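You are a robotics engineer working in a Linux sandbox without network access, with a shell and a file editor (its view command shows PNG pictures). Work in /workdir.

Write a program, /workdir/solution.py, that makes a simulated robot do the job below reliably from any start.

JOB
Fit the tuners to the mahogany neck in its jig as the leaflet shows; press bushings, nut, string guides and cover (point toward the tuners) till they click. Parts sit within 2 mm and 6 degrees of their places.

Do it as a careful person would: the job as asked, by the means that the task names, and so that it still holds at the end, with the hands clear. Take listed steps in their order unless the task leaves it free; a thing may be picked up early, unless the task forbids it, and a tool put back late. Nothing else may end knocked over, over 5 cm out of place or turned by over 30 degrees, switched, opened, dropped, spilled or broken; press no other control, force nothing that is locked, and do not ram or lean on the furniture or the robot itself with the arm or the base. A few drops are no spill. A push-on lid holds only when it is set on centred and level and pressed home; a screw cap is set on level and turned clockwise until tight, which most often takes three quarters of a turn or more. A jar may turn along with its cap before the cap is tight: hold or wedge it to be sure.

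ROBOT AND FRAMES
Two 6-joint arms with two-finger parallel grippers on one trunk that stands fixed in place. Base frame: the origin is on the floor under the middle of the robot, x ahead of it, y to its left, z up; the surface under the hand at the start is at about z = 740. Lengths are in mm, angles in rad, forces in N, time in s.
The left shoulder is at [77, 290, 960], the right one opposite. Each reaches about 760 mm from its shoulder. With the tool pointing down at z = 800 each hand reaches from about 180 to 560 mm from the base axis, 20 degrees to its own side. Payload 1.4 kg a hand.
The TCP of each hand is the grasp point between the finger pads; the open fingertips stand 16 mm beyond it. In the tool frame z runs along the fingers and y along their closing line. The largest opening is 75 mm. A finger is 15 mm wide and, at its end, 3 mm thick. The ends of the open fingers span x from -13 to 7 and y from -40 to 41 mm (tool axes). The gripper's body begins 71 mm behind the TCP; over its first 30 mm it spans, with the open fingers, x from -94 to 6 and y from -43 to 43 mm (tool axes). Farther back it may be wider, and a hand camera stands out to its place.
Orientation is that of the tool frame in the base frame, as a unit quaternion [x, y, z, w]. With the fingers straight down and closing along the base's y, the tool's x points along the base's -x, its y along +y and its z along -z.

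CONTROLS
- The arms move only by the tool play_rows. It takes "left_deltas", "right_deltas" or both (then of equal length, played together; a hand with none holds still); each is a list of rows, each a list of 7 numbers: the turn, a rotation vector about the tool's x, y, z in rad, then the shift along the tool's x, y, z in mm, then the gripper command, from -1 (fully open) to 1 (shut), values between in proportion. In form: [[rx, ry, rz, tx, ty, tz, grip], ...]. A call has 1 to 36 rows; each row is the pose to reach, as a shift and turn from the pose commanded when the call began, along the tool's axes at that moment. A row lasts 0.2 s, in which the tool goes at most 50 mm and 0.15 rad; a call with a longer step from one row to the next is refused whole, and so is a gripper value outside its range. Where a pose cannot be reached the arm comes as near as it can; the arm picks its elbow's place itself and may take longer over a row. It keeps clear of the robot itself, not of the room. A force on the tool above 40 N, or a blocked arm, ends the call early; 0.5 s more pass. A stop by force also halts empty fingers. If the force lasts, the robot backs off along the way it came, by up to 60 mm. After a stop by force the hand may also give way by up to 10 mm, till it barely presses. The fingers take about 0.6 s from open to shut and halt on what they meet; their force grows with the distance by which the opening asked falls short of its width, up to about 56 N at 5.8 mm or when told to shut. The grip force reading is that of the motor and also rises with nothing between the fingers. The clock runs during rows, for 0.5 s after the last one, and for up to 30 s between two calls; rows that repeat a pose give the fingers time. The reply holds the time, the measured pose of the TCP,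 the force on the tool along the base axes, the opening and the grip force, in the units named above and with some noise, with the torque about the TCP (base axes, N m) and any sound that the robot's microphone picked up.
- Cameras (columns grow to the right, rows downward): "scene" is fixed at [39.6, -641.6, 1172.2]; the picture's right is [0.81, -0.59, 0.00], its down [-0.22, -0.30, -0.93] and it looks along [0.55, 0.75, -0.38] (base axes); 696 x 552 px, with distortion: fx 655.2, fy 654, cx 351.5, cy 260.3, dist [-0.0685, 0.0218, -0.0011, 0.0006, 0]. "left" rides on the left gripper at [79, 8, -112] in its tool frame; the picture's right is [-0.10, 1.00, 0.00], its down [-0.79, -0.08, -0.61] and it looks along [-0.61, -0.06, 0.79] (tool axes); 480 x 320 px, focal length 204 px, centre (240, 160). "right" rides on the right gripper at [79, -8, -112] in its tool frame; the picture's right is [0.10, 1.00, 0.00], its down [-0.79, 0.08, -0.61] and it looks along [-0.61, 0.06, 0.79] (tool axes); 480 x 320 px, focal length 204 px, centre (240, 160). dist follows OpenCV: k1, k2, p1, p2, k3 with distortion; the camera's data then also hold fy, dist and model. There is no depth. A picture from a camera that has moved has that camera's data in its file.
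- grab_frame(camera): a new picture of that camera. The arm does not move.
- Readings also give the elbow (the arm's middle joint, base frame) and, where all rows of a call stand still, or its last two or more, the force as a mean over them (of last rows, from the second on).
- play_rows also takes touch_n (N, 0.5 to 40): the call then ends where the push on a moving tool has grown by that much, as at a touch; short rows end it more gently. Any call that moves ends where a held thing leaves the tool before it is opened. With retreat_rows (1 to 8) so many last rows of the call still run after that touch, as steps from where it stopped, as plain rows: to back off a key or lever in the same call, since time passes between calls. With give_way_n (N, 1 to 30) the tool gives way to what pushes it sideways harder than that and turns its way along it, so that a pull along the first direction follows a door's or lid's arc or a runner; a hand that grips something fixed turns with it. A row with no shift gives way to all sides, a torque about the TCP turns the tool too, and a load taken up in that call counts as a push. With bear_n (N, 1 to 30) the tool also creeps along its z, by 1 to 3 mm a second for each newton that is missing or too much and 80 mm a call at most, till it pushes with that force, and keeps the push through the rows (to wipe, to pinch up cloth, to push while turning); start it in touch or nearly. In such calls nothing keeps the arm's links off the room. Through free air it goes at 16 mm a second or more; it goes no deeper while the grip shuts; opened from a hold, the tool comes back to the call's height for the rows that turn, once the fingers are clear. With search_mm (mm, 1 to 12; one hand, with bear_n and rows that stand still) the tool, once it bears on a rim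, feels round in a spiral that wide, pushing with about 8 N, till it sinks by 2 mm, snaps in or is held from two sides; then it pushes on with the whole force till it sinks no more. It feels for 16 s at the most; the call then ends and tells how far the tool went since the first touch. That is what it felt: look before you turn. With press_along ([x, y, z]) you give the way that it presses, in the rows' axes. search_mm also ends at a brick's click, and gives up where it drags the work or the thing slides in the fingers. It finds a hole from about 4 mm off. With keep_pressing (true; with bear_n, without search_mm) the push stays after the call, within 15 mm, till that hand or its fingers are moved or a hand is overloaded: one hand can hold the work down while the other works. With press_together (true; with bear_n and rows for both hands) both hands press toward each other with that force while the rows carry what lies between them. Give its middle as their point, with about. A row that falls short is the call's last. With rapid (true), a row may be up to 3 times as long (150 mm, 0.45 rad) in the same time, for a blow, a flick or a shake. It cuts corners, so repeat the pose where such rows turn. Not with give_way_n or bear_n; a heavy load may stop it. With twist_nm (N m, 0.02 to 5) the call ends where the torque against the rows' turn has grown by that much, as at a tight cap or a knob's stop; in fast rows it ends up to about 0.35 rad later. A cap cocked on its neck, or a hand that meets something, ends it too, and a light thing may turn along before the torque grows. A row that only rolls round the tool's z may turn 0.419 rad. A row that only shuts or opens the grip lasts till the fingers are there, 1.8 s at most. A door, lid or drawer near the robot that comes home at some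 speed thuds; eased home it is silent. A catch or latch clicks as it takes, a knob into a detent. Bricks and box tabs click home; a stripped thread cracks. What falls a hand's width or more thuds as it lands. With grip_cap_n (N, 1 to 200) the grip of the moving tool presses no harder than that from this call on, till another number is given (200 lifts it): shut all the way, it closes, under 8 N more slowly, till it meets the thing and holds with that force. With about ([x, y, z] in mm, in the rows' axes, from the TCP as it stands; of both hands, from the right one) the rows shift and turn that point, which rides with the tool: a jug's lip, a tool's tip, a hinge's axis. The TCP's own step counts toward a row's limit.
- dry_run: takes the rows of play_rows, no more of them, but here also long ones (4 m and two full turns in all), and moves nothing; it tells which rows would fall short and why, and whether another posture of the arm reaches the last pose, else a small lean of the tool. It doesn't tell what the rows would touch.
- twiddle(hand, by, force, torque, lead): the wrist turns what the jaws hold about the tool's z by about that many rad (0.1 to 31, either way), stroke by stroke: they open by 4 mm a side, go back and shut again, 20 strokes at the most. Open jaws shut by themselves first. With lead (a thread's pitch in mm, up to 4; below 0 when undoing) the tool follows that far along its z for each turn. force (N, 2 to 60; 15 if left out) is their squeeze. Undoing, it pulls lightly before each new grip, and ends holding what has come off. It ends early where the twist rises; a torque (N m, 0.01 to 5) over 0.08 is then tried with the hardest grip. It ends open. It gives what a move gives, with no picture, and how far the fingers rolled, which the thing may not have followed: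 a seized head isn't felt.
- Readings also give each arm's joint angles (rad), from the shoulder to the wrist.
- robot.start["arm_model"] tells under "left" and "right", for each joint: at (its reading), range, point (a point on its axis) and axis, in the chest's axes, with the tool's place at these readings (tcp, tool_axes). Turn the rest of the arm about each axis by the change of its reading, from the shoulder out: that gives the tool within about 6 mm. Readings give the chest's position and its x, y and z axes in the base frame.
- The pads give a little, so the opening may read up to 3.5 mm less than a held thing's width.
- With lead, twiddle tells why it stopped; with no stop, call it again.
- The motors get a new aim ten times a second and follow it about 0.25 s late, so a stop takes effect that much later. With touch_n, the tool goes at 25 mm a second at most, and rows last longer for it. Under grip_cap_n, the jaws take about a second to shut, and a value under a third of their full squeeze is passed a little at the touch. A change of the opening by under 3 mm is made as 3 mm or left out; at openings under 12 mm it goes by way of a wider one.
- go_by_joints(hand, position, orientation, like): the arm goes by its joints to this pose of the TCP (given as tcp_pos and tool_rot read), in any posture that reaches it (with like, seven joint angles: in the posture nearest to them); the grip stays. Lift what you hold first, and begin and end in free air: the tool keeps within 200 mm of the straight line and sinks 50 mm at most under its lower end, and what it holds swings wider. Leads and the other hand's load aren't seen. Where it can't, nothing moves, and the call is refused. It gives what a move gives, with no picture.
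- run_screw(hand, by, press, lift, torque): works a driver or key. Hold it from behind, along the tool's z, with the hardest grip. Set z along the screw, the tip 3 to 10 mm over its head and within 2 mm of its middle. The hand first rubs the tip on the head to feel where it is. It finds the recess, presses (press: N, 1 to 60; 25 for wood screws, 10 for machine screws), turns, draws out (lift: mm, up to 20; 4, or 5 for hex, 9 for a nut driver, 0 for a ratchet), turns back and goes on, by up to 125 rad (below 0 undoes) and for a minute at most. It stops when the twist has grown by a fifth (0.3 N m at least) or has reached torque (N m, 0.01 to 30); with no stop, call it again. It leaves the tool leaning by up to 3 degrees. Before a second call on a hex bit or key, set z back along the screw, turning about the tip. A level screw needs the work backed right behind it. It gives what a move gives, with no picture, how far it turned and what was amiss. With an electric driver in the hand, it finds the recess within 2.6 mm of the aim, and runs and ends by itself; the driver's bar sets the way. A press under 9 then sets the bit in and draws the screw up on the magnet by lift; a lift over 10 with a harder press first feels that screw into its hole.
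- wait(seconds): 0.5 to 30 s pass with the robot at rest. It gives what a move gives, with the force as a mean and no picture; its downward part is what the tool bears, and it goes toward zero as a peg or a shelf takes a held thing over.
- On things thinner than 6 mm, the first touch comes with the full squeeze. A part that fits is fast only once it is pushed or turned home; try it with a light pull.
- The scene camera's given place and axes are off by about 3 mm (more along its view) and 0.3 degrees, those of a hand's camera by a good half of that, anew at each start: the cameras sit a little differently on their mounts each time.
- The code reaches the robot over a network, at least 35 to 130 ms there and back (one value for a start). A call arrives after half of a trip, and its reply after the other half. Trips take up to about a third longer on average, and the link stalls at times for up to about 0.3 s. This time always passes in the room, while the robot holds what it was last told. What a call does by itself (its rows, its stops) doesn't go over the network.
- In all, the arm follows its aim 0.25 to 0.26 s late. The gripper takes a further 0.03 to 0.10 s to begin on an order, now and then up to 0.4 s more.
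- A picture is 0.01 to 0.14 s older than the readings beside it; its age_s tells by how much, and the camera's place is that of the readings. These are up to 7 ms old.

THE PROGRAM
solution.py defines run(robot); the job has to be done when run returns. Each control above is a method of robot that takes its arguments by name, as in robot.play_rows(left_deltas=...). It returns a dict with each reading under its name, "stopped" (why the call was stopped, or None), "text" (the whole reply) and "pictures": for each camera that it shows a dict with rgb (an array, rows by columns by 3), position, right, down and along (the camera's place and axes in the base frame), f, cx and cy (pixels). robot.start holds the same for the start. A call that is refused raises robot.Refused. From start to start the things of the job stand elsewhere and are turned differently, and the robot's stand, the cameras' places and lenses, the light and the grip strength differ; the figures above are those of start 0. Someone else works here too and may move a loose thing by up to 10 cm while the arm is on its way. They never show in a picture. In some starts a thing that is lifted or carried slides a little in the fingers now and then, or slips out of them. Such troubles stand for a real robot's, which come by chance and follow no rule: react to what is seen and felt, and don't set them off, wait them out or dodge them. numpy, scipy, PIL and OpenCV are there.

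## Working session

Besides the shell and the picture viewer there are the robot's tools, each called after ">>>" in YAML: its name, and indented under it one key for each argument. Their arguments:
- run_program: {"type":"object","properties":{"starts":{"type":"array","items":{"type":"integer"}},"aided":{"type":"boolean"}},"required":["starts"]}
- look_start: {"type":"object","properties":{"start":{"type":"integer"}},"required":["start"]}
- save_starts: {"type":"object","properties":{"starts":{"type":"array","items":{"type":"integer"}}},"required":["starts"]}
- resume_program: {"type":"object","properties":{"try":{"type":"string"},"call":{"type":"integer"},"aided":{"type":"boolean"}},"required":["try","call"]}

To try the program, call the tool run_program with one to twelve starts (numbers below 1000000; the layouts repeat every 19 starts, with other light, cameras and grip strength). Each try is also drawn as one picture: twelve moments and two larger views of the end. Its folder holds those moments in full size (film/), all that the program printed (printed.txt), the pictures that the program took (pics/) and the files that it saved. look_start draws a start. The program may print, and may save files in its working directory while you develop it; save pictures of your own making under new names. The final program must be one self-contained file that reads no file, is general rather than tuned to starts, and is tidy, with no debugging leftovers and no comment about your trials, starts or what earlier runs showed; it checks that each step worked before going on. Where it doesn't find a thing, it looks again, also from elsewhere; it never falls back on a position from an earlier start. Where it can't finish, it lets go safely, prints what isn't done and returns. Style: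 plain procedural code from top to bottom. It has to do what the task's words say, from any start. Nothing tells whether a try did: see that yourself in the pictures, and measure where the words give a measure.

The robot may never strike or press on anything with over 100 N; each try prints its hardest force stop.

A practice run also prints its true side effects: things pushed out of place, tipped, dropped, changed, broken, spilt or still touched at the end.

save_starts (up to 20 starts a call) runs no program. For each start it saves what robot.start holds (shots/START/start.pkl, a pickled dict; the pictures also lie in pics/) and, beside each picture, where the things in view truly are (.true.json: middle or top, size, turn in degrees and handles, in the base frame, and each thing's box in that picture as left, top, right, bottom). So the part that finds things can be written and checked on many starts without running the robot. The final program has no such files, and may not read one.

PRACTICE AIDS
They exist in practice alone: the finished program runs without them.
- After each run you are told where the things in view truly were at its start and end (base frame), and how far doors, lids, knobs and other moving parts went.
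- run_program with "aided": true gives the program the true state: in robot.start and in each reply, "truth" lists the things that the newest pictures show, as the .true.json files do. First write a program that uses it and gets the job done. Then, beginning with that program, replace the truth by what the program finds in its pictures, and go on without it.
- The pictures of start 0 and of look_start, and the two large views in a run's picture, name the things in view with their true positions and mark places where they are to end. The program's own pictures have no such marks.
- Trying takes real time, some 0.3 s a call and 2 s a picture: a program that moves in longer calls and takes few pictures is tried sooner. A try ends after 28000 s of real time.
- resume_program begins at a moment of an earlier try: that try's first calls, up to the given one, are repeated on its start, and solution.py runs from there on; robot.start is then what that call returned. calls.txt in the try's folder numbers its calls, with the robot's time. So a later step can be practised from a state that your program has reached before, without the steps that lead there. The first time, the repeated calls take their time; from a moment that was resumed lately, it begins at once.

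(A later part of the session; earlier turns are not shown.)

View /workdir/v/a.png

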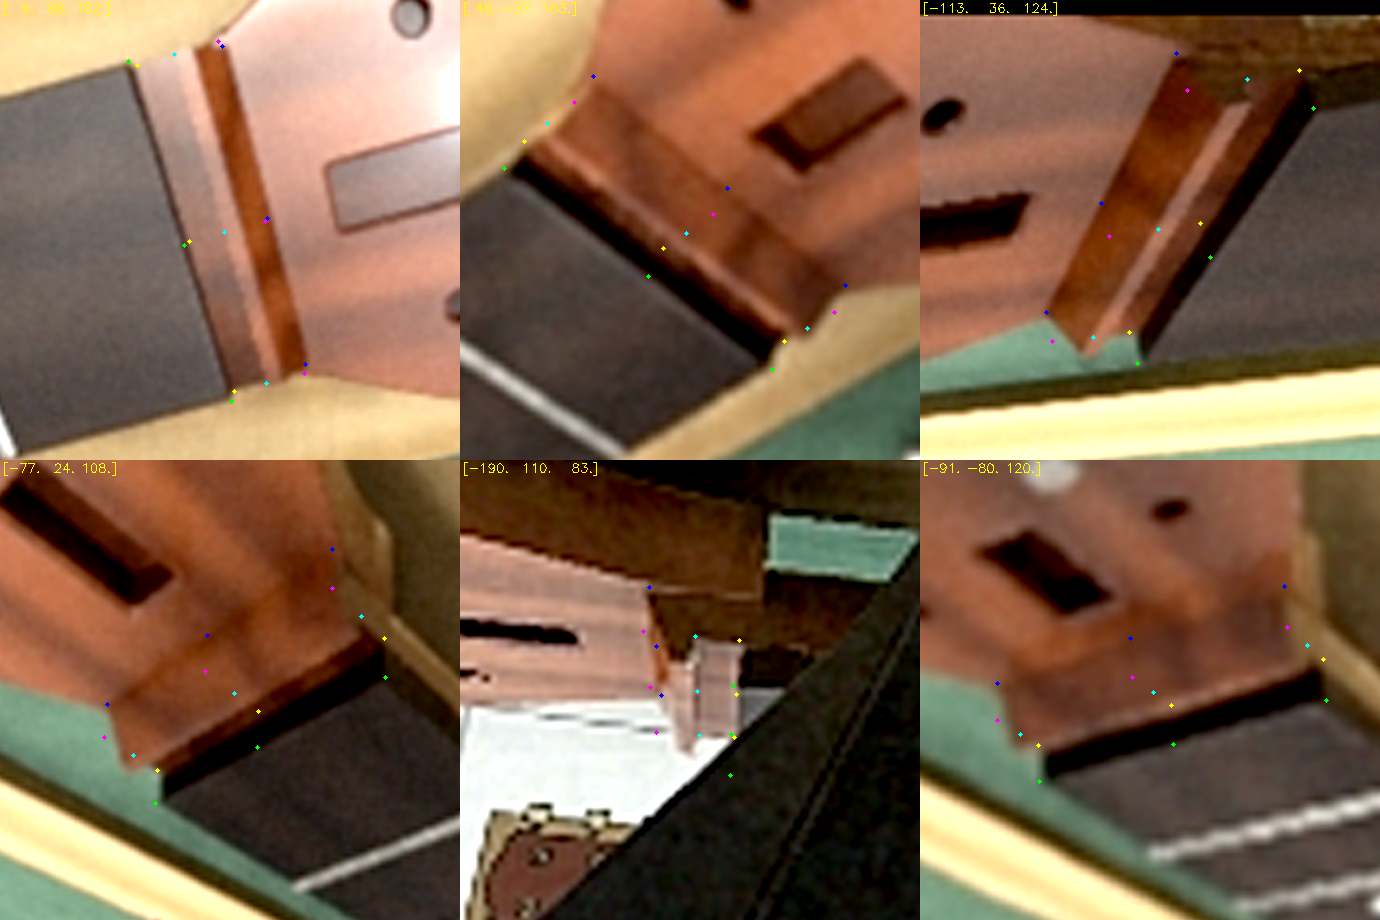

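```bash
cd /workdir; wc -l src/*.py; cat src/a_base.py src/b_views.py
```

```text
   210 src/a_base.py
   118 src/b_views.py
   195 src/c_bench.py
   446 src/d_parts.py
   261 src/e_motion.py
   129 src/f_survey.py
   225 src/g_plan.py
   238 src/h_handle.py
    22 src/i_job.py
    80 src/j_neck.py
    26 src/z_run.py
  1950 total
"""Fits tuners, neck, bushings, nut, cover and string guides as the leaflet shows.

Lengths are in mm and angles in rad. Poses are 4 x 4 matrices in the bench frame: the origin lies
on the floor under the middle of the blue nest, y runs along the jig toward the heel, z is up.
"""
import cv2
import numpy as np
from scipy.spatial.transform import Rotation


class Record:
    """A bundle of named values."""

    def __init__(self, **values):
        vars(self).update(values)


S = Record()  # all that the program knows about the robot and the bench
HANDS = ("left", "right")
SIDE = {"left": 1.0, "right": -1.0}
X, Y, Z = np.eye(3)
DEG = np.pi / 180


class Setback(Exception):
    """A step did not work out and has to be tried afresh."""


# ---------------------------------------------------------------- geometry

def turn(vector):
    return Rotation.from_rotvec(vector).as_matrix()


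def turn_of(matrix):
    return Rotation.from_matrix(matrix[..., :3, :3]).as_rotvec()


def pose(rotation=np.eye(3), position=(0, 0, 0)):
    rotation, position = np.asarray(rotation, float), np.asarray(position, float)
    result = np.zeros(np.broadcast_shapes(rotation.shape[:-2], position.shape[:-1]) + (4, 4))
    result[..., :3, :3], result[..., :3, 3], result[..., 3, 3] = rotation, position, 1
    return result


def inverse(frame):
    return np.linalg.inv(frame)


def apply(frame, points):
    return points @ np.swapaxes(frame[..., :3, :3], -1, -2) + frame[..., None, :3, 3]


def shifted(frame, shift):
    return pose(frame[..., :3, :3], frame[..., :3, 3] + shift)


def twisted(frame, twist, centre=None):
    """The frame turned by twist[:3] about the centre and shifted by twist[3:]."""
    centre = frame[:3, 3] if centre is None else centre
    rotation = turn(twist[:3])
    return pose(rotation @ frame[:3, :3], rotation @ (frame[:3, 3] - centre) + centre + twist[3:])


def twist_between(start, end):
    return np.r_[turn_of(end[:3, :3] @ start[:3, :3].T), end[:3, 3] - start[:3, 3]]


def length(vectors):
    return np.sqrt(np.sum(np.square(vectors), axis=-1))


def unit(vectors):
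    return vectors / (length(vectors)[..., None] + 1e-12)


def pointing_down(yaw=0.0, pitch=0.0, roll=0.0):
    """Tool orientation; a positive pitch swings the fingers away from the hand's camera."""
    return turn(Z * yaw) @ turn(-Y * pitch) @ turn(X * roll) @ np.diag([-1.0, 1, -1])


# ---------------------------------------------------------------- arm model

JOINTS = [0, 1, 3, 4, 5, 6]
LOWER = np.array([-2.583, -1.536, 0.035, -1.536, 0.035, -2.059])
UPPER = np.array([3.019, 2.059, 3.054, 1.536, 3.107, 2.059])
WRIST = np.array([-43.0, 0, -167])
UPPER_ARM, FOREARM, WRIST_LINK, ELBOW_BEND = 264.0, 252.2, 73.5, 0.2402


def joint_angles(hand, tool):
    """Inverse kinematics for tool poses in the base frame; NaN where out of reach."""
    side, rotation = SIDE[hand], tool[..., :3, :3]
    wrist = tool[..., :3, 3] + rotation @ WRIST - [60, 300 * side, 960]
    azimuth = np.arctan2(wrist[..., 1], wrist[..., 0])
    out = np.stack([np.cos(azimuth), np.sin(azimuth), 0 * azimuth], -1)
    across = np.stack([-out[..., 1], out[..., 0], 0 * azimuth], -1)
    fingers = rotation[..., 2]
    dip = np.arctan2(np.sum(fingers * out, -1), fingers[..., 2]) % (2 * np.pi)
    swing = np.pi / 2 + side * np.arcsin(np.clip(np.sum(fingers * across, -1), -1, 1))
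    axis = -np.cos(dip)[..., None] * out + np.sin(dip)[..., None] * Z
    roll = np.arctan2(np.sum(axis * rotation[..., 1], -1), -np.sum(axis * rotation[..., 0], -1))
    radius = np.hypot(wrist[..., 0], wrist[..., 1]) - 20 - WRIST_LINK * np.sin(dip)
    height = wrist[..., 2] - WRIST_LINK * np.cos(dip)
    cosine = (radius**2 + height**2 - UPPER_ARM**2 - FOREARM**2) / (2 * UPPER_ARM * FOREARM)
    bend = np.arccos(np.where(abs(cosine) < 1, cosine, np.nan))
    lift = np.arctan2(radius, height) - np.arctan2(FOREARM * np.sin(bend), UPPER_ARM + FOREARM * np.cos(bend))
    elbow = bend + ELBOW_BEND
    return np.stack([-side * azimuth, lift, elbow, dip - lift - elbow, swing, -side * roll], -1)


def joint_axes(hand, angles):
    """The axis of each joint, a point on each axis, and the tool's pose, in the base frame."""
    model, frame = S.arm[hand].model, np.eye(4)
    axes, points = unit(np.array(model["axis"])[JOINTS]), np.array(model["point"])[JOINTS] + 960 * Z
    for k, rotation in enumerate(turn(axes * (angles - np.array(model["at"])[JOINTS])[:, None])):
        step = pose(rotation, points[k] - rotation @ points[k])
        axes[k], points[k] = frame[:3, :3] @ axes[k], frame[:3, :3] @ points[k] + frame[:3, 3]
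        frame = frame @ step
    rest = pose(turn(turn_of(np.transpose(model["tool_axes"]))), model["tcp"] + 960 * Z)
    return axes, points, frame @ rest


# The readings differ from the truth by joint offsets, sag, backlash, the camera's mount, the arm's
# foot and a remainder that changes with posture. A Kalman filter holds these for both arms, along
# with the errors in the poses of the bodies whose edges serve as landmarks.
REMAINDER = np.array([0.002] * 3 + [0.45] * 3)
ARM_MEAN = np.r_[np.zeros(6), [0.0007, 0.001, 0.009, 0.017], [-0.0026] + [-0.0007] * 5, np.zeros(6),
                 [0, -0.012, 0, 0, 0, 0], np.zeros(6)]
ARM_SPREAD = np.r_[[0.012] * 3 + [0.04] * 3, [0.001, 0.001, 0.006, 0.01], [0.001] * 6,
                   [0.004] * 3 + [2.0] * 3, [0.008] * 3 + [6.0] * 3, REMAINDER]
ARM_STATE = {"left": slice(0, 34), "right": slice(34, 68)}
BODY_STATE = {"strip": slice(68, 74), "board": slice(74, 80), "neck": slice(80, 86), "jig": slice(86, 92)}
STATE_SIZE = 92


def error_modes(hand, reading, angles, slack):
    """How each of the arm's errors turns and shifts the tool, as twists about the read TCP."""
    axes, points, _ = joint_axes(hand, angles)
    rotation, centre = reading[:3, :3], reading[:3, 3]
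    joints = np.c_[axes, np.cross(axes, centre - points)].T
    wrist = centre + rotation @ WRIST
    places = np.array([(points[1] + points[2]) / 2, (points[2] + points[3]) / 2, (points[3] + wrist) / 2,
                       wrist + 20 * rotation[:, 2], centre + rotation @ [-35, 0, -90]])
    weights = -9.81e-3 * np.outer([1.2, 1.0, 0.45, 0.4, 0.7], Z)
    torques = [np.cross(places[k - 1:] - points[k], weights[k - 1:]).sum(0) @ axes[k] for k in range(1, 5)]
    foot = np.eye(6)
    foot[3:, :3] = np.cross(np.eye(3), centre - points[0]).T
    return np.c_[joints, joints[:, 1:5] * torques, joints * slack, np.kron(np.eye(2), rotation), foot, np.eye(6)]


def true_camera(hand, reading, angles, slack):
    """Where the hand's camera is in the bench frame when the arm reads like this."""
    twist = error_modes(hand, reading, angles, slack) @ S.state[ARM_STATE[hand]]
    return shifted(twisted(reading @ S.arm[hand].mount, twist, reading[:3, 3]), -S.origin)


def tool_pose(hand):
    arm = S.arm[hand]
    return true_camera(hand, arm.reading, arm.angles, arm.slack) @ arm.tool_in_camera


def reading_for(hand, tool):
    """What the arm has to read for its tool to be truly at this pose."""
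    arm, reading = S.arm[hand], shifted(tool, S.origin)
    for _ in range(3):
        angles = joint_angles(hand, reading)
        angles = np.where(np.isnan(angles), arm.angles, angles)
        slack = np.clip(arm.slack + (angles - arm.angles) / 0.003, -1, 1)
        reading = reading @ inverse(true_camera(hand, reading, angles, slack) @ arm.tool_in_camera) @ tool
    return reading


def loosen(hand, amount):
    """Forgets this share of the remainder in the arm's error."""
    part = slice(ARM_STATE[hand].stop - 6, ARM_STATE[hand].stop)
    keep = np.sqrt(max(1 - amount, 0))
    S.state[part] *= keep
    S.spread[part] *= keep
    S.spread[:, part] *= keep
    S.spread[part, part] += np.diag(amount * REMAINDER**2)


def take_readings(reply):
    for hand, arm in S.arm.items():
        angles = np.array(reply[hand + "_joint angles"])[JOINTS]
        change = angles - arm.angles
        arm.slack = np.clip(arm.slack + np.where(abs(change) > 0.0015, change, 0) / 0.003, -1, 1)
        if abs(change).max() > 0.0015:
            loosen(hand, 1 - 0.93 * np.exp(-length(change) / 0.3))
        arm.angles = angles
        arm.reading = pose(Rotation.from_quat(reply[hand + "_tool_rot"]).as_matrix(), reply[hand + "_tcp_pos"])
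        arm.width = reply[hand + "_grip_width"]
        arm.force = np.array(reply[hand + "_ft_force"])
    S.reply = reply


def begin(robot):
    S.robot, S.arm, S.active, S.origin = robot, {}, None, np.array([440.0, -70, 0])
    S.state = np.r_[ARM_MEAN, ARM_MEAN, np.zeros(24)]
    S.spread = np.diag(np.r_[ARM_SPREAD, ARM_SPREAD, np.ones(24)] ** 2)
    S.body = {}
    for hand in HANDS:
        side = SIDE[hand]
        along, right = np.array([-0.609, -0.061 * side, 0.791]), np.array([-0.0998 * side, 0.995, 0])
        mount = pose(turn(turn_of(np.c_[right, np.cross(along, right), along])), [79, 8 * side, -112])
        S.arm[hand] = Record(model=robot.start["arm_model"][hand], mount=mount, tool_in_camera=inverse(mount),
                             angles=np.array(robot.start[hand + "_joint angles"])[JOINTS], slack=np.zeros(6),
                             lag=np.zeros(6), load=0.0, grip=-1.0, held=None, mat=None, pictures=0)
    take_readings(robot.start)


# ---------------------------------------------------------------- pictures

FOCAL, CENTRE, PICTURE = 204.0, np.array([239.5, 159.5]), (320, 480)

# One finger in the tool frame, with y counted from its inner face: the outline that the camera
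# sees, and its cross sections as (z, least x, greatest x, thickness).
FINGER_OUTLINE = np.array([[5.95, 18.35, -37.6], [5.83, 7.42, -11.29], [5.59, 2.69, 16.1], [5.82, 0, 15.15],
                           [-4.89, 0, 15.77], [-18.24, 0, 0.51], [-32.94, 0, -23.04]])
FINGER_SECTIONS = np.array([[16, -5, 6, 2.8], [0, -17, 6, 5.5], [-11, -28, 6, 7.4], [-30, -50, 6, 15],
                            [-45, -80, 6, 21], [-60, -94, 6, 24], [-72, -94, 6, 24]])
GRIPPER_BODY = np.array([[135, 222], [200, 216], [280, 216], [345, 222], [385, 240], [385, 320], [95, 320], [95, 240]])


def project(camera, points):
    """Pixel positions and depths of points."""
    local = (points - camera[:3, 3]) @ camera[:3, :3]
    return local[..., :2] * (FOCAL / np.maximum(local[..., 2:], 1)) + CENTRE, local[..., 2]


def rays(camera, pixels):
    local = np.concatenate([(pixels - CENTRE) / FOCAL, np.ones_like(pixels[..., :1])], -1)
    return unit(local @ camera[:3, :3].T)


def on_level(camera, pixels, height):
    """Where the rays through these pixels meet a level plane."""
    direction = rays(camera, np.asarray(pixels, float))
    return camera[:3, 3] + direction * ((height - camera[2, 3]) / np.minimum(direction[..., 2:], -1e-3))


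def sample(image, pixels, how=cv2.INTER_LINEAR):
    flat = pixels.reshape(-1, 2).astype(np.float32)
    grid = np.zeros((len(flat) // 2048 + 1, min(len(flat) + 1, 2048), 2), np.float32)
    grid.reshape(-1, 2)[:len(flat)] = flat
    values = cv2.remap(image, grid, None, how, borderMode=cv2.BORDER_REPLICATE)
    return values.reshape((-1,) + image.shape[2:])[:len(flat)].reshape(pixels.shape[:-1] + image.shape[2:])


def edge_geometry(camera, points, tangents):
    """Pixels of edge points, the edge's normals there, and the pixels per mm across the edge."""
    pixels, depth = project(camera, points)
    offset = (pixels - CENTRE) / FOCAL
    local = tangents @ camera[:3, :3]
    along = unit(local[..., :2] - offset * local[..., 2:])
    normals = np.stack([-along[..., 1], along[..., 0]], -1)
    gain = np.concatenate([normals, -np.sum(normals * offset, -1, keepdims=True)], -1) @ camera[:3, :3].T
    return pixels, normals, gain * (FOCAL / np.maximum(depth, 1))[..., None], depth


def best_peaks(strength, merit, steps):
    """For each row, the place of the peak in strength that has most merit, and that merit."""
    peak = np.zeros(strength.shape, bool)
    peak[:, 1:-1] = (strength[:, 1:-1] >= strength[:, :-2]) & (strength[:, 1:-1] > strength[:, 2:])
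    merit = np.where(peak, merit, 0)
    rows, index = np.arange(len(merit)), np.clip(merit.argmax(1), 1, len(steps) - 2)
    before, top, after = (strength[rows, index + k] for k in (-1, 0, 1))
    between = np.clip((before - after) / np.minimum(before - 2 * top + after, -1e-6), -1, 1)
    return steps[index] + between * (steps[1] - steps[0]) / 2, merit[rows, index]


def gripper_mask(hand):
    arm, mask = S.arm[hand], np.zeros(PICTURE, np.uint8)
    corners = np.array([[[x, y, z] for x in (low, high) for y in (0, thick)] for z, low, high, thick in FINGER_SECTIONS])
    for side in (1, -1):
        pixels = project(inverse(arm.tool_in_camera), (corners + Y * arm.width / 2) * [1, side, 1])[0]
        for k in range(len(pixels) - 1):
            hull = cv2.convexHull(np.round(pixels[k:k + 2].reshape(-1, 2) * 16).astype(np.int32))
            cv2.fillConvexPoly(mask, hull, 1, shift=4)
    cv2.fillPoly(mask, [GRIPPER_BODY], 1)
    mask = cv2.dilate(mask, cv2.getStructuringElement(cv2.MORPH_ELLIPSE, (5, 5)))
    mask[[0, -1]] = mask[:, [0, -1]] = 1
    return mask


def snap(hand):
    """A picture from a hand's camera, with colours as log ratios against the green mat."""
    arm, picture = S.arm[hand], S.robot.grab_frame(camera=hand)["pictures"][hand]
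    given = pose(turn(turn_of(np.c_[picture["right"], picture["down"], picture["along"]])), picture["position"])
    arm.pictures += 1
    arm.mount = twisted(arm.mount, twist_between(arm.mount, inverse(arm.reading) @ given) / arm.pictures)
    arm.reading = given @ inverse(arm.mount)
    rgb = picture["rgb"].astype(np.float32)
    logs = np.log(rgb + 2)
    tone = np.dstack([logs[..., 0] - logs[..., 1], logs[..., 2] - logs[..., 1], logs[..., 1]])
    green = (tone[..., 0] < -0.17) & (tone[..., 1] < 0.0) & (rgb[..., 1] > 35)
    if green.sum() > 2500 or arm.mat is None:
        arm.mat = np.median(tone[green] if green.any() else tone.reshape(-1, 3), 0)
    camera = true_camera(hand, arm.reading, arm.angles, arm.slack)
    return Record(hand=hand, rgb=rgb, tone=tone - arm.mat, mat=arm.mat, mask=gripper_mask(hand), camera=camera, matches=0)


def fit_fingers(hand, shots):
    """Finds the tool's pose in the camera's frame from the fingers' outline at several openings."""
    arm, steps = S.arm[hand], np.arange(-8, 8.1, 0.5)
    points, tangents = np.concatenate([
        [np.linspace(start, end, count + 2)[1:-1], np.tile(unit(end - start), (count, 1))]
        for start, end, count in zip(FINGER_OUTLINE, FINGER_OUTLINE[1:], (8, 8, 1, 3, 7, 5))], 1)
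    prior, twist = np.diag(1 / np.array([0.002] * 3 + [1.6] * 3) ** 2), np.zeros(6)
    for reach in (6, 4, 2.5, 1.5, 1.5):
        camera, normal, pull, count = twisted(arm.mount, twist), prior.copy(), -prior @ twist, 0
        for view, width in shots:
            for side in (1, -1):
                edge = (points + Y * width / 2) * [1, side, 1]
                pixels, normals, gain, _ = edge_geometry(camera, edge, tangents * [side, 1, side])
                profile = sample(view.rgb.mean(2), pixels[:, None] + normals[:, None] * steps[:, None], cv2.INTER_CUBIC)
                rise = np.roll(profile, -1, 1) - np.roll(profile, 1, 1)
                error, merit = best_peaks(rise, rise * (abs(steps) < reach), steps)
                weight = (merit > 10) / (max(reach / 5, 0.25) ** 2 + error**2)
                slopes = -np.c_[np.cross(edge - camera[:3, 3], gain), gain]
                normal += slopes.T * weight @ slopes
                pull += slopes.T @ (weight * error)
                count += np.sum((merit > 10) & (abs(error) < 0.5))
        twist += np.linalg.solve(normal, pull)
    if count < 25 * len(shots):
        raise Setback(f"the {hand} fingers don't stand out in the picture")
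    arm.tool_in_camera = inverse(twisted(arm.mount, twist))
```

```bash
cd /workdir; cat src/c_bench.py
```

```text
# ---------------------------------------------------------------- the bench and its landmarks

TABLE, TABLE_FRONT = 740.0, -210.0
# Slabs as (body, centre x, centre y, half width, half length, top).
SLABS = {"jig": ("jig", 0, 239.2, 52, 316.3, 754), "nest": ("jig", 0, 0, 35.8, 62.1, 765),
         "cork": ("jig", 0, 518, 36, 26, 770), "strip": ("strip", 0, 0, 24, 260, 749),
         "board": ("board", 0, 0, 130, 75, 749)}
# Surfaces whose edges are landmarks: the colour channel that falls across the edge, the least and
# greatest tone (red, blue, brightness) just inside it, and whether only its far edges will do.
SURFACES = {"jig": (1, 0, 0, 0.25, -9, -0.1, 9, -0.03, 9, 0), "nest": (-1, 0, 1, -9, 0.35, -9, 9, 9, 9, 0),
            "cork": (1, 0, 0, 0.45, -9, -0.4, 9, 9, 9, 0), "strip": (1, 0, 0, 0.36, -9, -0.8, 9, 9, 0.45, 0),
            "board": (1, 0, 0, 0.36, -9, -0.8, 9, 9, 0.45, 0), "mahogany": (1, 0, 0, 0.6, -9, -1.1, 9, 9, 0.3, 0),
            "fret": (1, 0, 0, 0.15, -0.2, -0.3, 0.7, 0.4, 9, 0), "rosewood": (0, -1, 0, 0.2, -0.05, -1.7, 0.9, 0.6, -0.3, 1)}

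# The neck's frame has its origin under the headstock, midway between the middle post holes.
HEAD_TOP, FINGERBOARD_TOP, NECK_END = 14.0, 26.0, 545.2
POSTS = [(x, y) for y in (-40, 0, 40) for x in (21, -21)]
GUIDE_HOLES = [(19, 70.2), (-19, 70.2)]
CAVITY = (4.0, 63, 85)  # half width, from, to
NUT_EDGE = 105.9
HEAD_SIDE = [(0, -72.2), (38.7, -61), (37.2, -20), (36.7, 20), (36.5, 50), (35, 62), (32.5, 73), (28.7, 83), (24, 93)]


def outline_marks(body, surface, corners, spacing, closed=True):
    """Landmarks along a level outline that has the surface on its left, seen from above."""
    corners, rows = np.array(corners, float), []
    for start, end in zip(corners, np.roll(corners, -1, 0) if closed else corners[1:]):
        count = max(round(length(end - start) / spacing), 1)
        for share in (np.arange(count) + 0.5) / count:
            rows.append(np.r_[start + share * (end - start), unit(end - start), SURFACES[surface],
                              list(BODY_STATE).index(body)])
    return np.array(rows)


def rectangle(x, y, wide, long, height):
    return [[x + i * wide, y + j * long, height] for i, j in ((-1, -1), (1, -1), (1, 1), (-1, 1))]


def circle(x, y, radius, height, count):
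    angles, reach = np.arange(count) * 2 * np.pi / count, radius / np.cos(np.pi / count)
    return np.c_[x + reach * np.cos(angles), y + reach * np.sin(angles), np.full(count, height)]


def bench_marks():
    return np.vstack([outline_marks(body, name, rectangle(*slab), 4 if name == "nest" else 6)
                      for name, (body, *slab) in SLABS.items()])


def neck_half_width(y):
    return 21.5 + (y - NUT_EDGE) * 6 / (NECK_END - NUT_EDGE)


def neck_marks():
    side = [(x, y, HEAD_TOP) for x, y in HEAD_SIDE]
    holes = [circle(x, y, 4.8, HEAD_TOP, 12) for x, y in POSTS] + [circle(x, y, 2.25, HEAD_TOP, 8) for x, y in GUIDE_HOLES]
    holes.append(rectangle(0, (CAVITY[1] + CAVITY[2]) / 2, CAVITY[0], (CAVITY[2] - CAVITY[1]) / 2, HEAD_TOP))
    frets = NUT_EDGE + 610 * (1 - 2 ** (-np.arange(22) / 12))
    marks = [outline_marks("neck", "mahogany", [(-x, y, z) for x, y, z in side[:0:-1]] + side, 5, False)]
    marks += [outline_marks("neck", "mahogany", hole[::-1], 3) for hole in holes]
    marks += [outline_marks("neck", "fret", [(-15 * k, y - 1.3 * k, FINGERBOARD_TOP + 0.6), (15 * k, y - 1.3 * k, FINGERBOARD_TOP + 0.6)], 8, False)
              for y in frets[1:] for k in (1, -1)]
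    marks += [outline_marks("neck", "fret", circle(0, frets[n - 1:n + 1].mean(), 3.5, FINGERBOARD_TOP, 8), 9) for n in (3, 5, 7, 9, 15, 17, 19)]
    marks.append(outline_marks("neck", "rosewood", [(k * neck_half_width(y), y, FINGERBOARD_TOP) for k, y in (
        (1, NUT_EDGE), (1, NECK_END), (-1, NECK_END), (-1, NUT_EDGE))], 7, False))
    return np.vstack(marks)


def expect_body(name, frame, spread):
    """Starts over with a body that is thought to lie about here."""
    part = BODY_STATE[name]
    S.body[name], S.state[part], S.spread[part], S.spread[:, part] = frame, 0, 0, 0
    S.spread[part, part] = np.diag(np.square(spread))


def disturb(name, shift, yaw):
    """Allows that a body may have been pushed about by so much."""
    part = BODY_STATE[name]
    S.spread[part, part] += np.diag(np.square([0, 0, yaw, shift, shift, 0]))


def match_marks(view, camera, points, tangents, marks, reach):
    """Seeks each landmark across its edge; gives its error in pixels and whether it was found."""
    pixels, normals, _, _ = edge_geometry(camera, points, tangents)
    steps = np.arange(-np.ceil(reach.max()) - 3, np.ceil(reach.max()) + 3.1, 0.5)
    line = pixels[:, None] + normals[:, None] * steps[:, None]
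    channel = np.sum(sample(view.rgb, line) * marks[:, None, 6:9], -1)
    tone = np.roll(sample(view.tone, line), 3, 1)
    fall = np.roll(channel, 2, 1) - np.roll(channel, -2, 1)
    good = np.all((tone > marks[:, None, 9:12]) & (tone < marks[:, None, 12:15]), -1) & (fall > 10)
    inner, outer = np.roll(channel, 3, 1), np.roll(channel, -4, 1)
    good &= (inner - outer > 0.2 * np.maximum(abs(inner), abs(outer))) & (abs(steps) <= reach[:, None])
    good &= sample(view.mask, line, cv2.INTER_NEAREST) == 0
    error, merit = best_peaks(fall, good * fall * np.exp(-(steps / reach[:, None]) ** 2), steps)
    return error, merit > 0


def locate(view, widest=9.0):
    """Corrects the camera's pose and the filter by the landmarks in a picture.

    The landmarks that are surest come first; as they pin the pose down, the others come in reach.
    """
    arm, names = S.arm[view.hand], list(BODY_STATE)
    modes = np.zeros((30, STATE_SIZE))
    modes[:6, ARM_STATE[view.hand]] = error_modes(view.hand, arm.reading, arm.angles, arm.slack)
    modes[6:, 68:] = np.eye(24)
    prior = inverse(modes @ S.spread @ modes.T + 1e-12 * np.eye(30))
    start = true_camera(view.hand, arm.reading, arm.angles, arm.slack)
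    hub = (start @ inverse(arm.mount))[:3, 3]
    twists, normal, marks = np.zeros(30), prior, S.marks
    owner = marks[:, 16].astype(int)
    for stage in range(8):
        camera = twisted(start, twists[:6], hub)
        frames = np.array([twisted(S.body[name], twists[6 + 6 * k:12 + 6 * k]) for k, name in enumerate(names)])[owner]
        points = np.einsum("nij,nj->ni", frames[:, :3, :3], marks[:, :3]) + frames[:, :3, 3]
        tangents = np.einsum("nij,nj->ni", frames[:, :3, :3], marks[:, 3:6])
        pixels, _, gain, depth = edge_geometry(camera, points, tangents)
        slopes = np.zeros((len(marks), 30))
        slopes[:, :6] = -np.c_[np.cross(points - hub, gain), gain]
        for k in range(4):
            slopes[:, 6 + 6 * k:12 + 6 * k] = np.c_[np.cross(points - frames[:, :3, 3], gain), gain] * (owner == k)[:, None]
        doubt = np.sqrt(np.sum(slopes @ inverse(normal) * slopes, 1))
        seen = (depth > 30) & (depth < 480) & np.all((pixels > 3) & (pixels < (476, 316)), 1) & (doubt < widest)
        outward = np.cross(tangents, Z)
        seen &= (np.sum(gain * outward, 1) > 0.25) & (sample(view.mask, pixels, cv2.INTER_NEAREST) == 0)
        seen &= (marks[:, 15] == 0) | (np.sum(outward * (points - camera[:3, 3]), 1) > 0)
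        if seen.sum() < 8:
            return view
        reach = np.maximum(3 * doubt[seen], max(5 - stage / 2, 2))
        error, found = match_marks(view, camera, points[seen], tangents[seen], marks[seen], reach)
        slopes, error, scale = slopes[seen][found], error[found], np.maximum(reach[found] / 6, 0.3)
        step = np.zeros(30)
        for _ in range(4):
            weight = (0.02 if stage < 4 else 0.15) / (scale**2 + (error - slopes @ step) ** 2)
            normal = prior + slopes.T * weight @ slopes
            step = np.linalg.solve(normal, slopes.T @ (weight * error) - prior @ twists)
        twists += step
        if stage >= 4 and reach.max() < 4 and abs(slopes @ step).max(initial=0) < 0.3:
            break
    view.matches = int(np.sum(abs(error - slopes @ step) < 0.7))
    view.share = view.matches / seen.sum()
    view.surprise = twists @ prior @ twists
    if view.matches < 25:
        return view
    spreading = S.spread @ modes.T @ prior
    S.state += spreading @ twists
    S.spread -= spreading @ (inverse(prior) - inverse(normal)) @ spreading.T
    S.spread = (S.spread + S.spread.T) / 2
    for name in names:
        S.body[name], S.state[BODY_STATE[name]] = twisted(S.body[name], S.state[BODY_STATE[name]]), 0
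    view.camera = true_camera(view.hand, arm.reading, arm.angles, arm.slack)
    return view


def look(hand):
    return locate(snap(hand))


def nest_in(view):
    """The middle of the blue nest in the bench frame as this view has it, or None."""
    blue = ((view.tone[..., 1] > 0.35) & (view.tone[..., 2] > -1.1) & (view.tone[..., 0] < 0.05)).astype(np.uint8)
    count, labels, stats, _ = cv2.connectedComponentsWithStats(cv2.morphologyEx(blue, cv2.MORPH_OPEN, np.ones((3, 3))))
    if count < 2 or stats[1:, 4].max() < 150:
        return None
    points = on_level(view.camera, np.argwhere(labels == 1 + stats[1:, 4].argmax())[:, ::-1], 762)
    return np.percentile(points, [2, 98], axis=0).mean(0) * [1, 1, 0]


def anchor(view):
    """Ties this arm's errors to the nest, which the view has to show whole."""
    arm, middle = S.arm[view.hand], nest_in(view)
    if middle is None:
        raise Setback("the nest isn't in view")
    modes = np.zeros((6, STATE_SIZE))
    modes[:, ARM_STATE[view.hand]] = error_modes(view.hand, arm.reading, arm.angles, arm.slack)
    lever = middle + 762 * Z - (view.camera @ inverse(arm.mount))[:3, 3]
    sight = middle + 762 * Z - view.camera[:3, 3]
    slopes = (np.eye(3) - np.outer(sight / sight[2], Z))[:2] @ np.c_[np.cross(np.eye(3), lever).T, np.eye(3)] @ modes
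    gain = S.spread @ slopes.T @ inverse(slopes @ S.spread @ slopes.T + 9 * np.eye(2))
    S.state -= gain @ middle[:2]
    S.spread -= gain @ slopes @ S.spread
    return locate(view)


def expect_bench():
    """What is known of the bench before the first look: its layout, but not quite its place."""
    S.marks = bench_marks()
    expect_body("strip", pose(position=(-129.5, 187.5, 0)), [1e-5, 1e-5, 0.02, 7, 7, 0.01])
    expect_body("board", pose(position=(0, -187, 0)), [1e-5, 1e-5, 0.05, 8, 8, 0.01])
    expect_body("neck", pose(position=(132, 0, 0)), [1e-5] * 6)
    expect_body("jig", np.eye(4), [1e-5] * 6)
    for axis in (25, 26):
        both = np.array([axis, axis + 34])
        S.spread[np.ix_(both, both)] += 20.0**2
```

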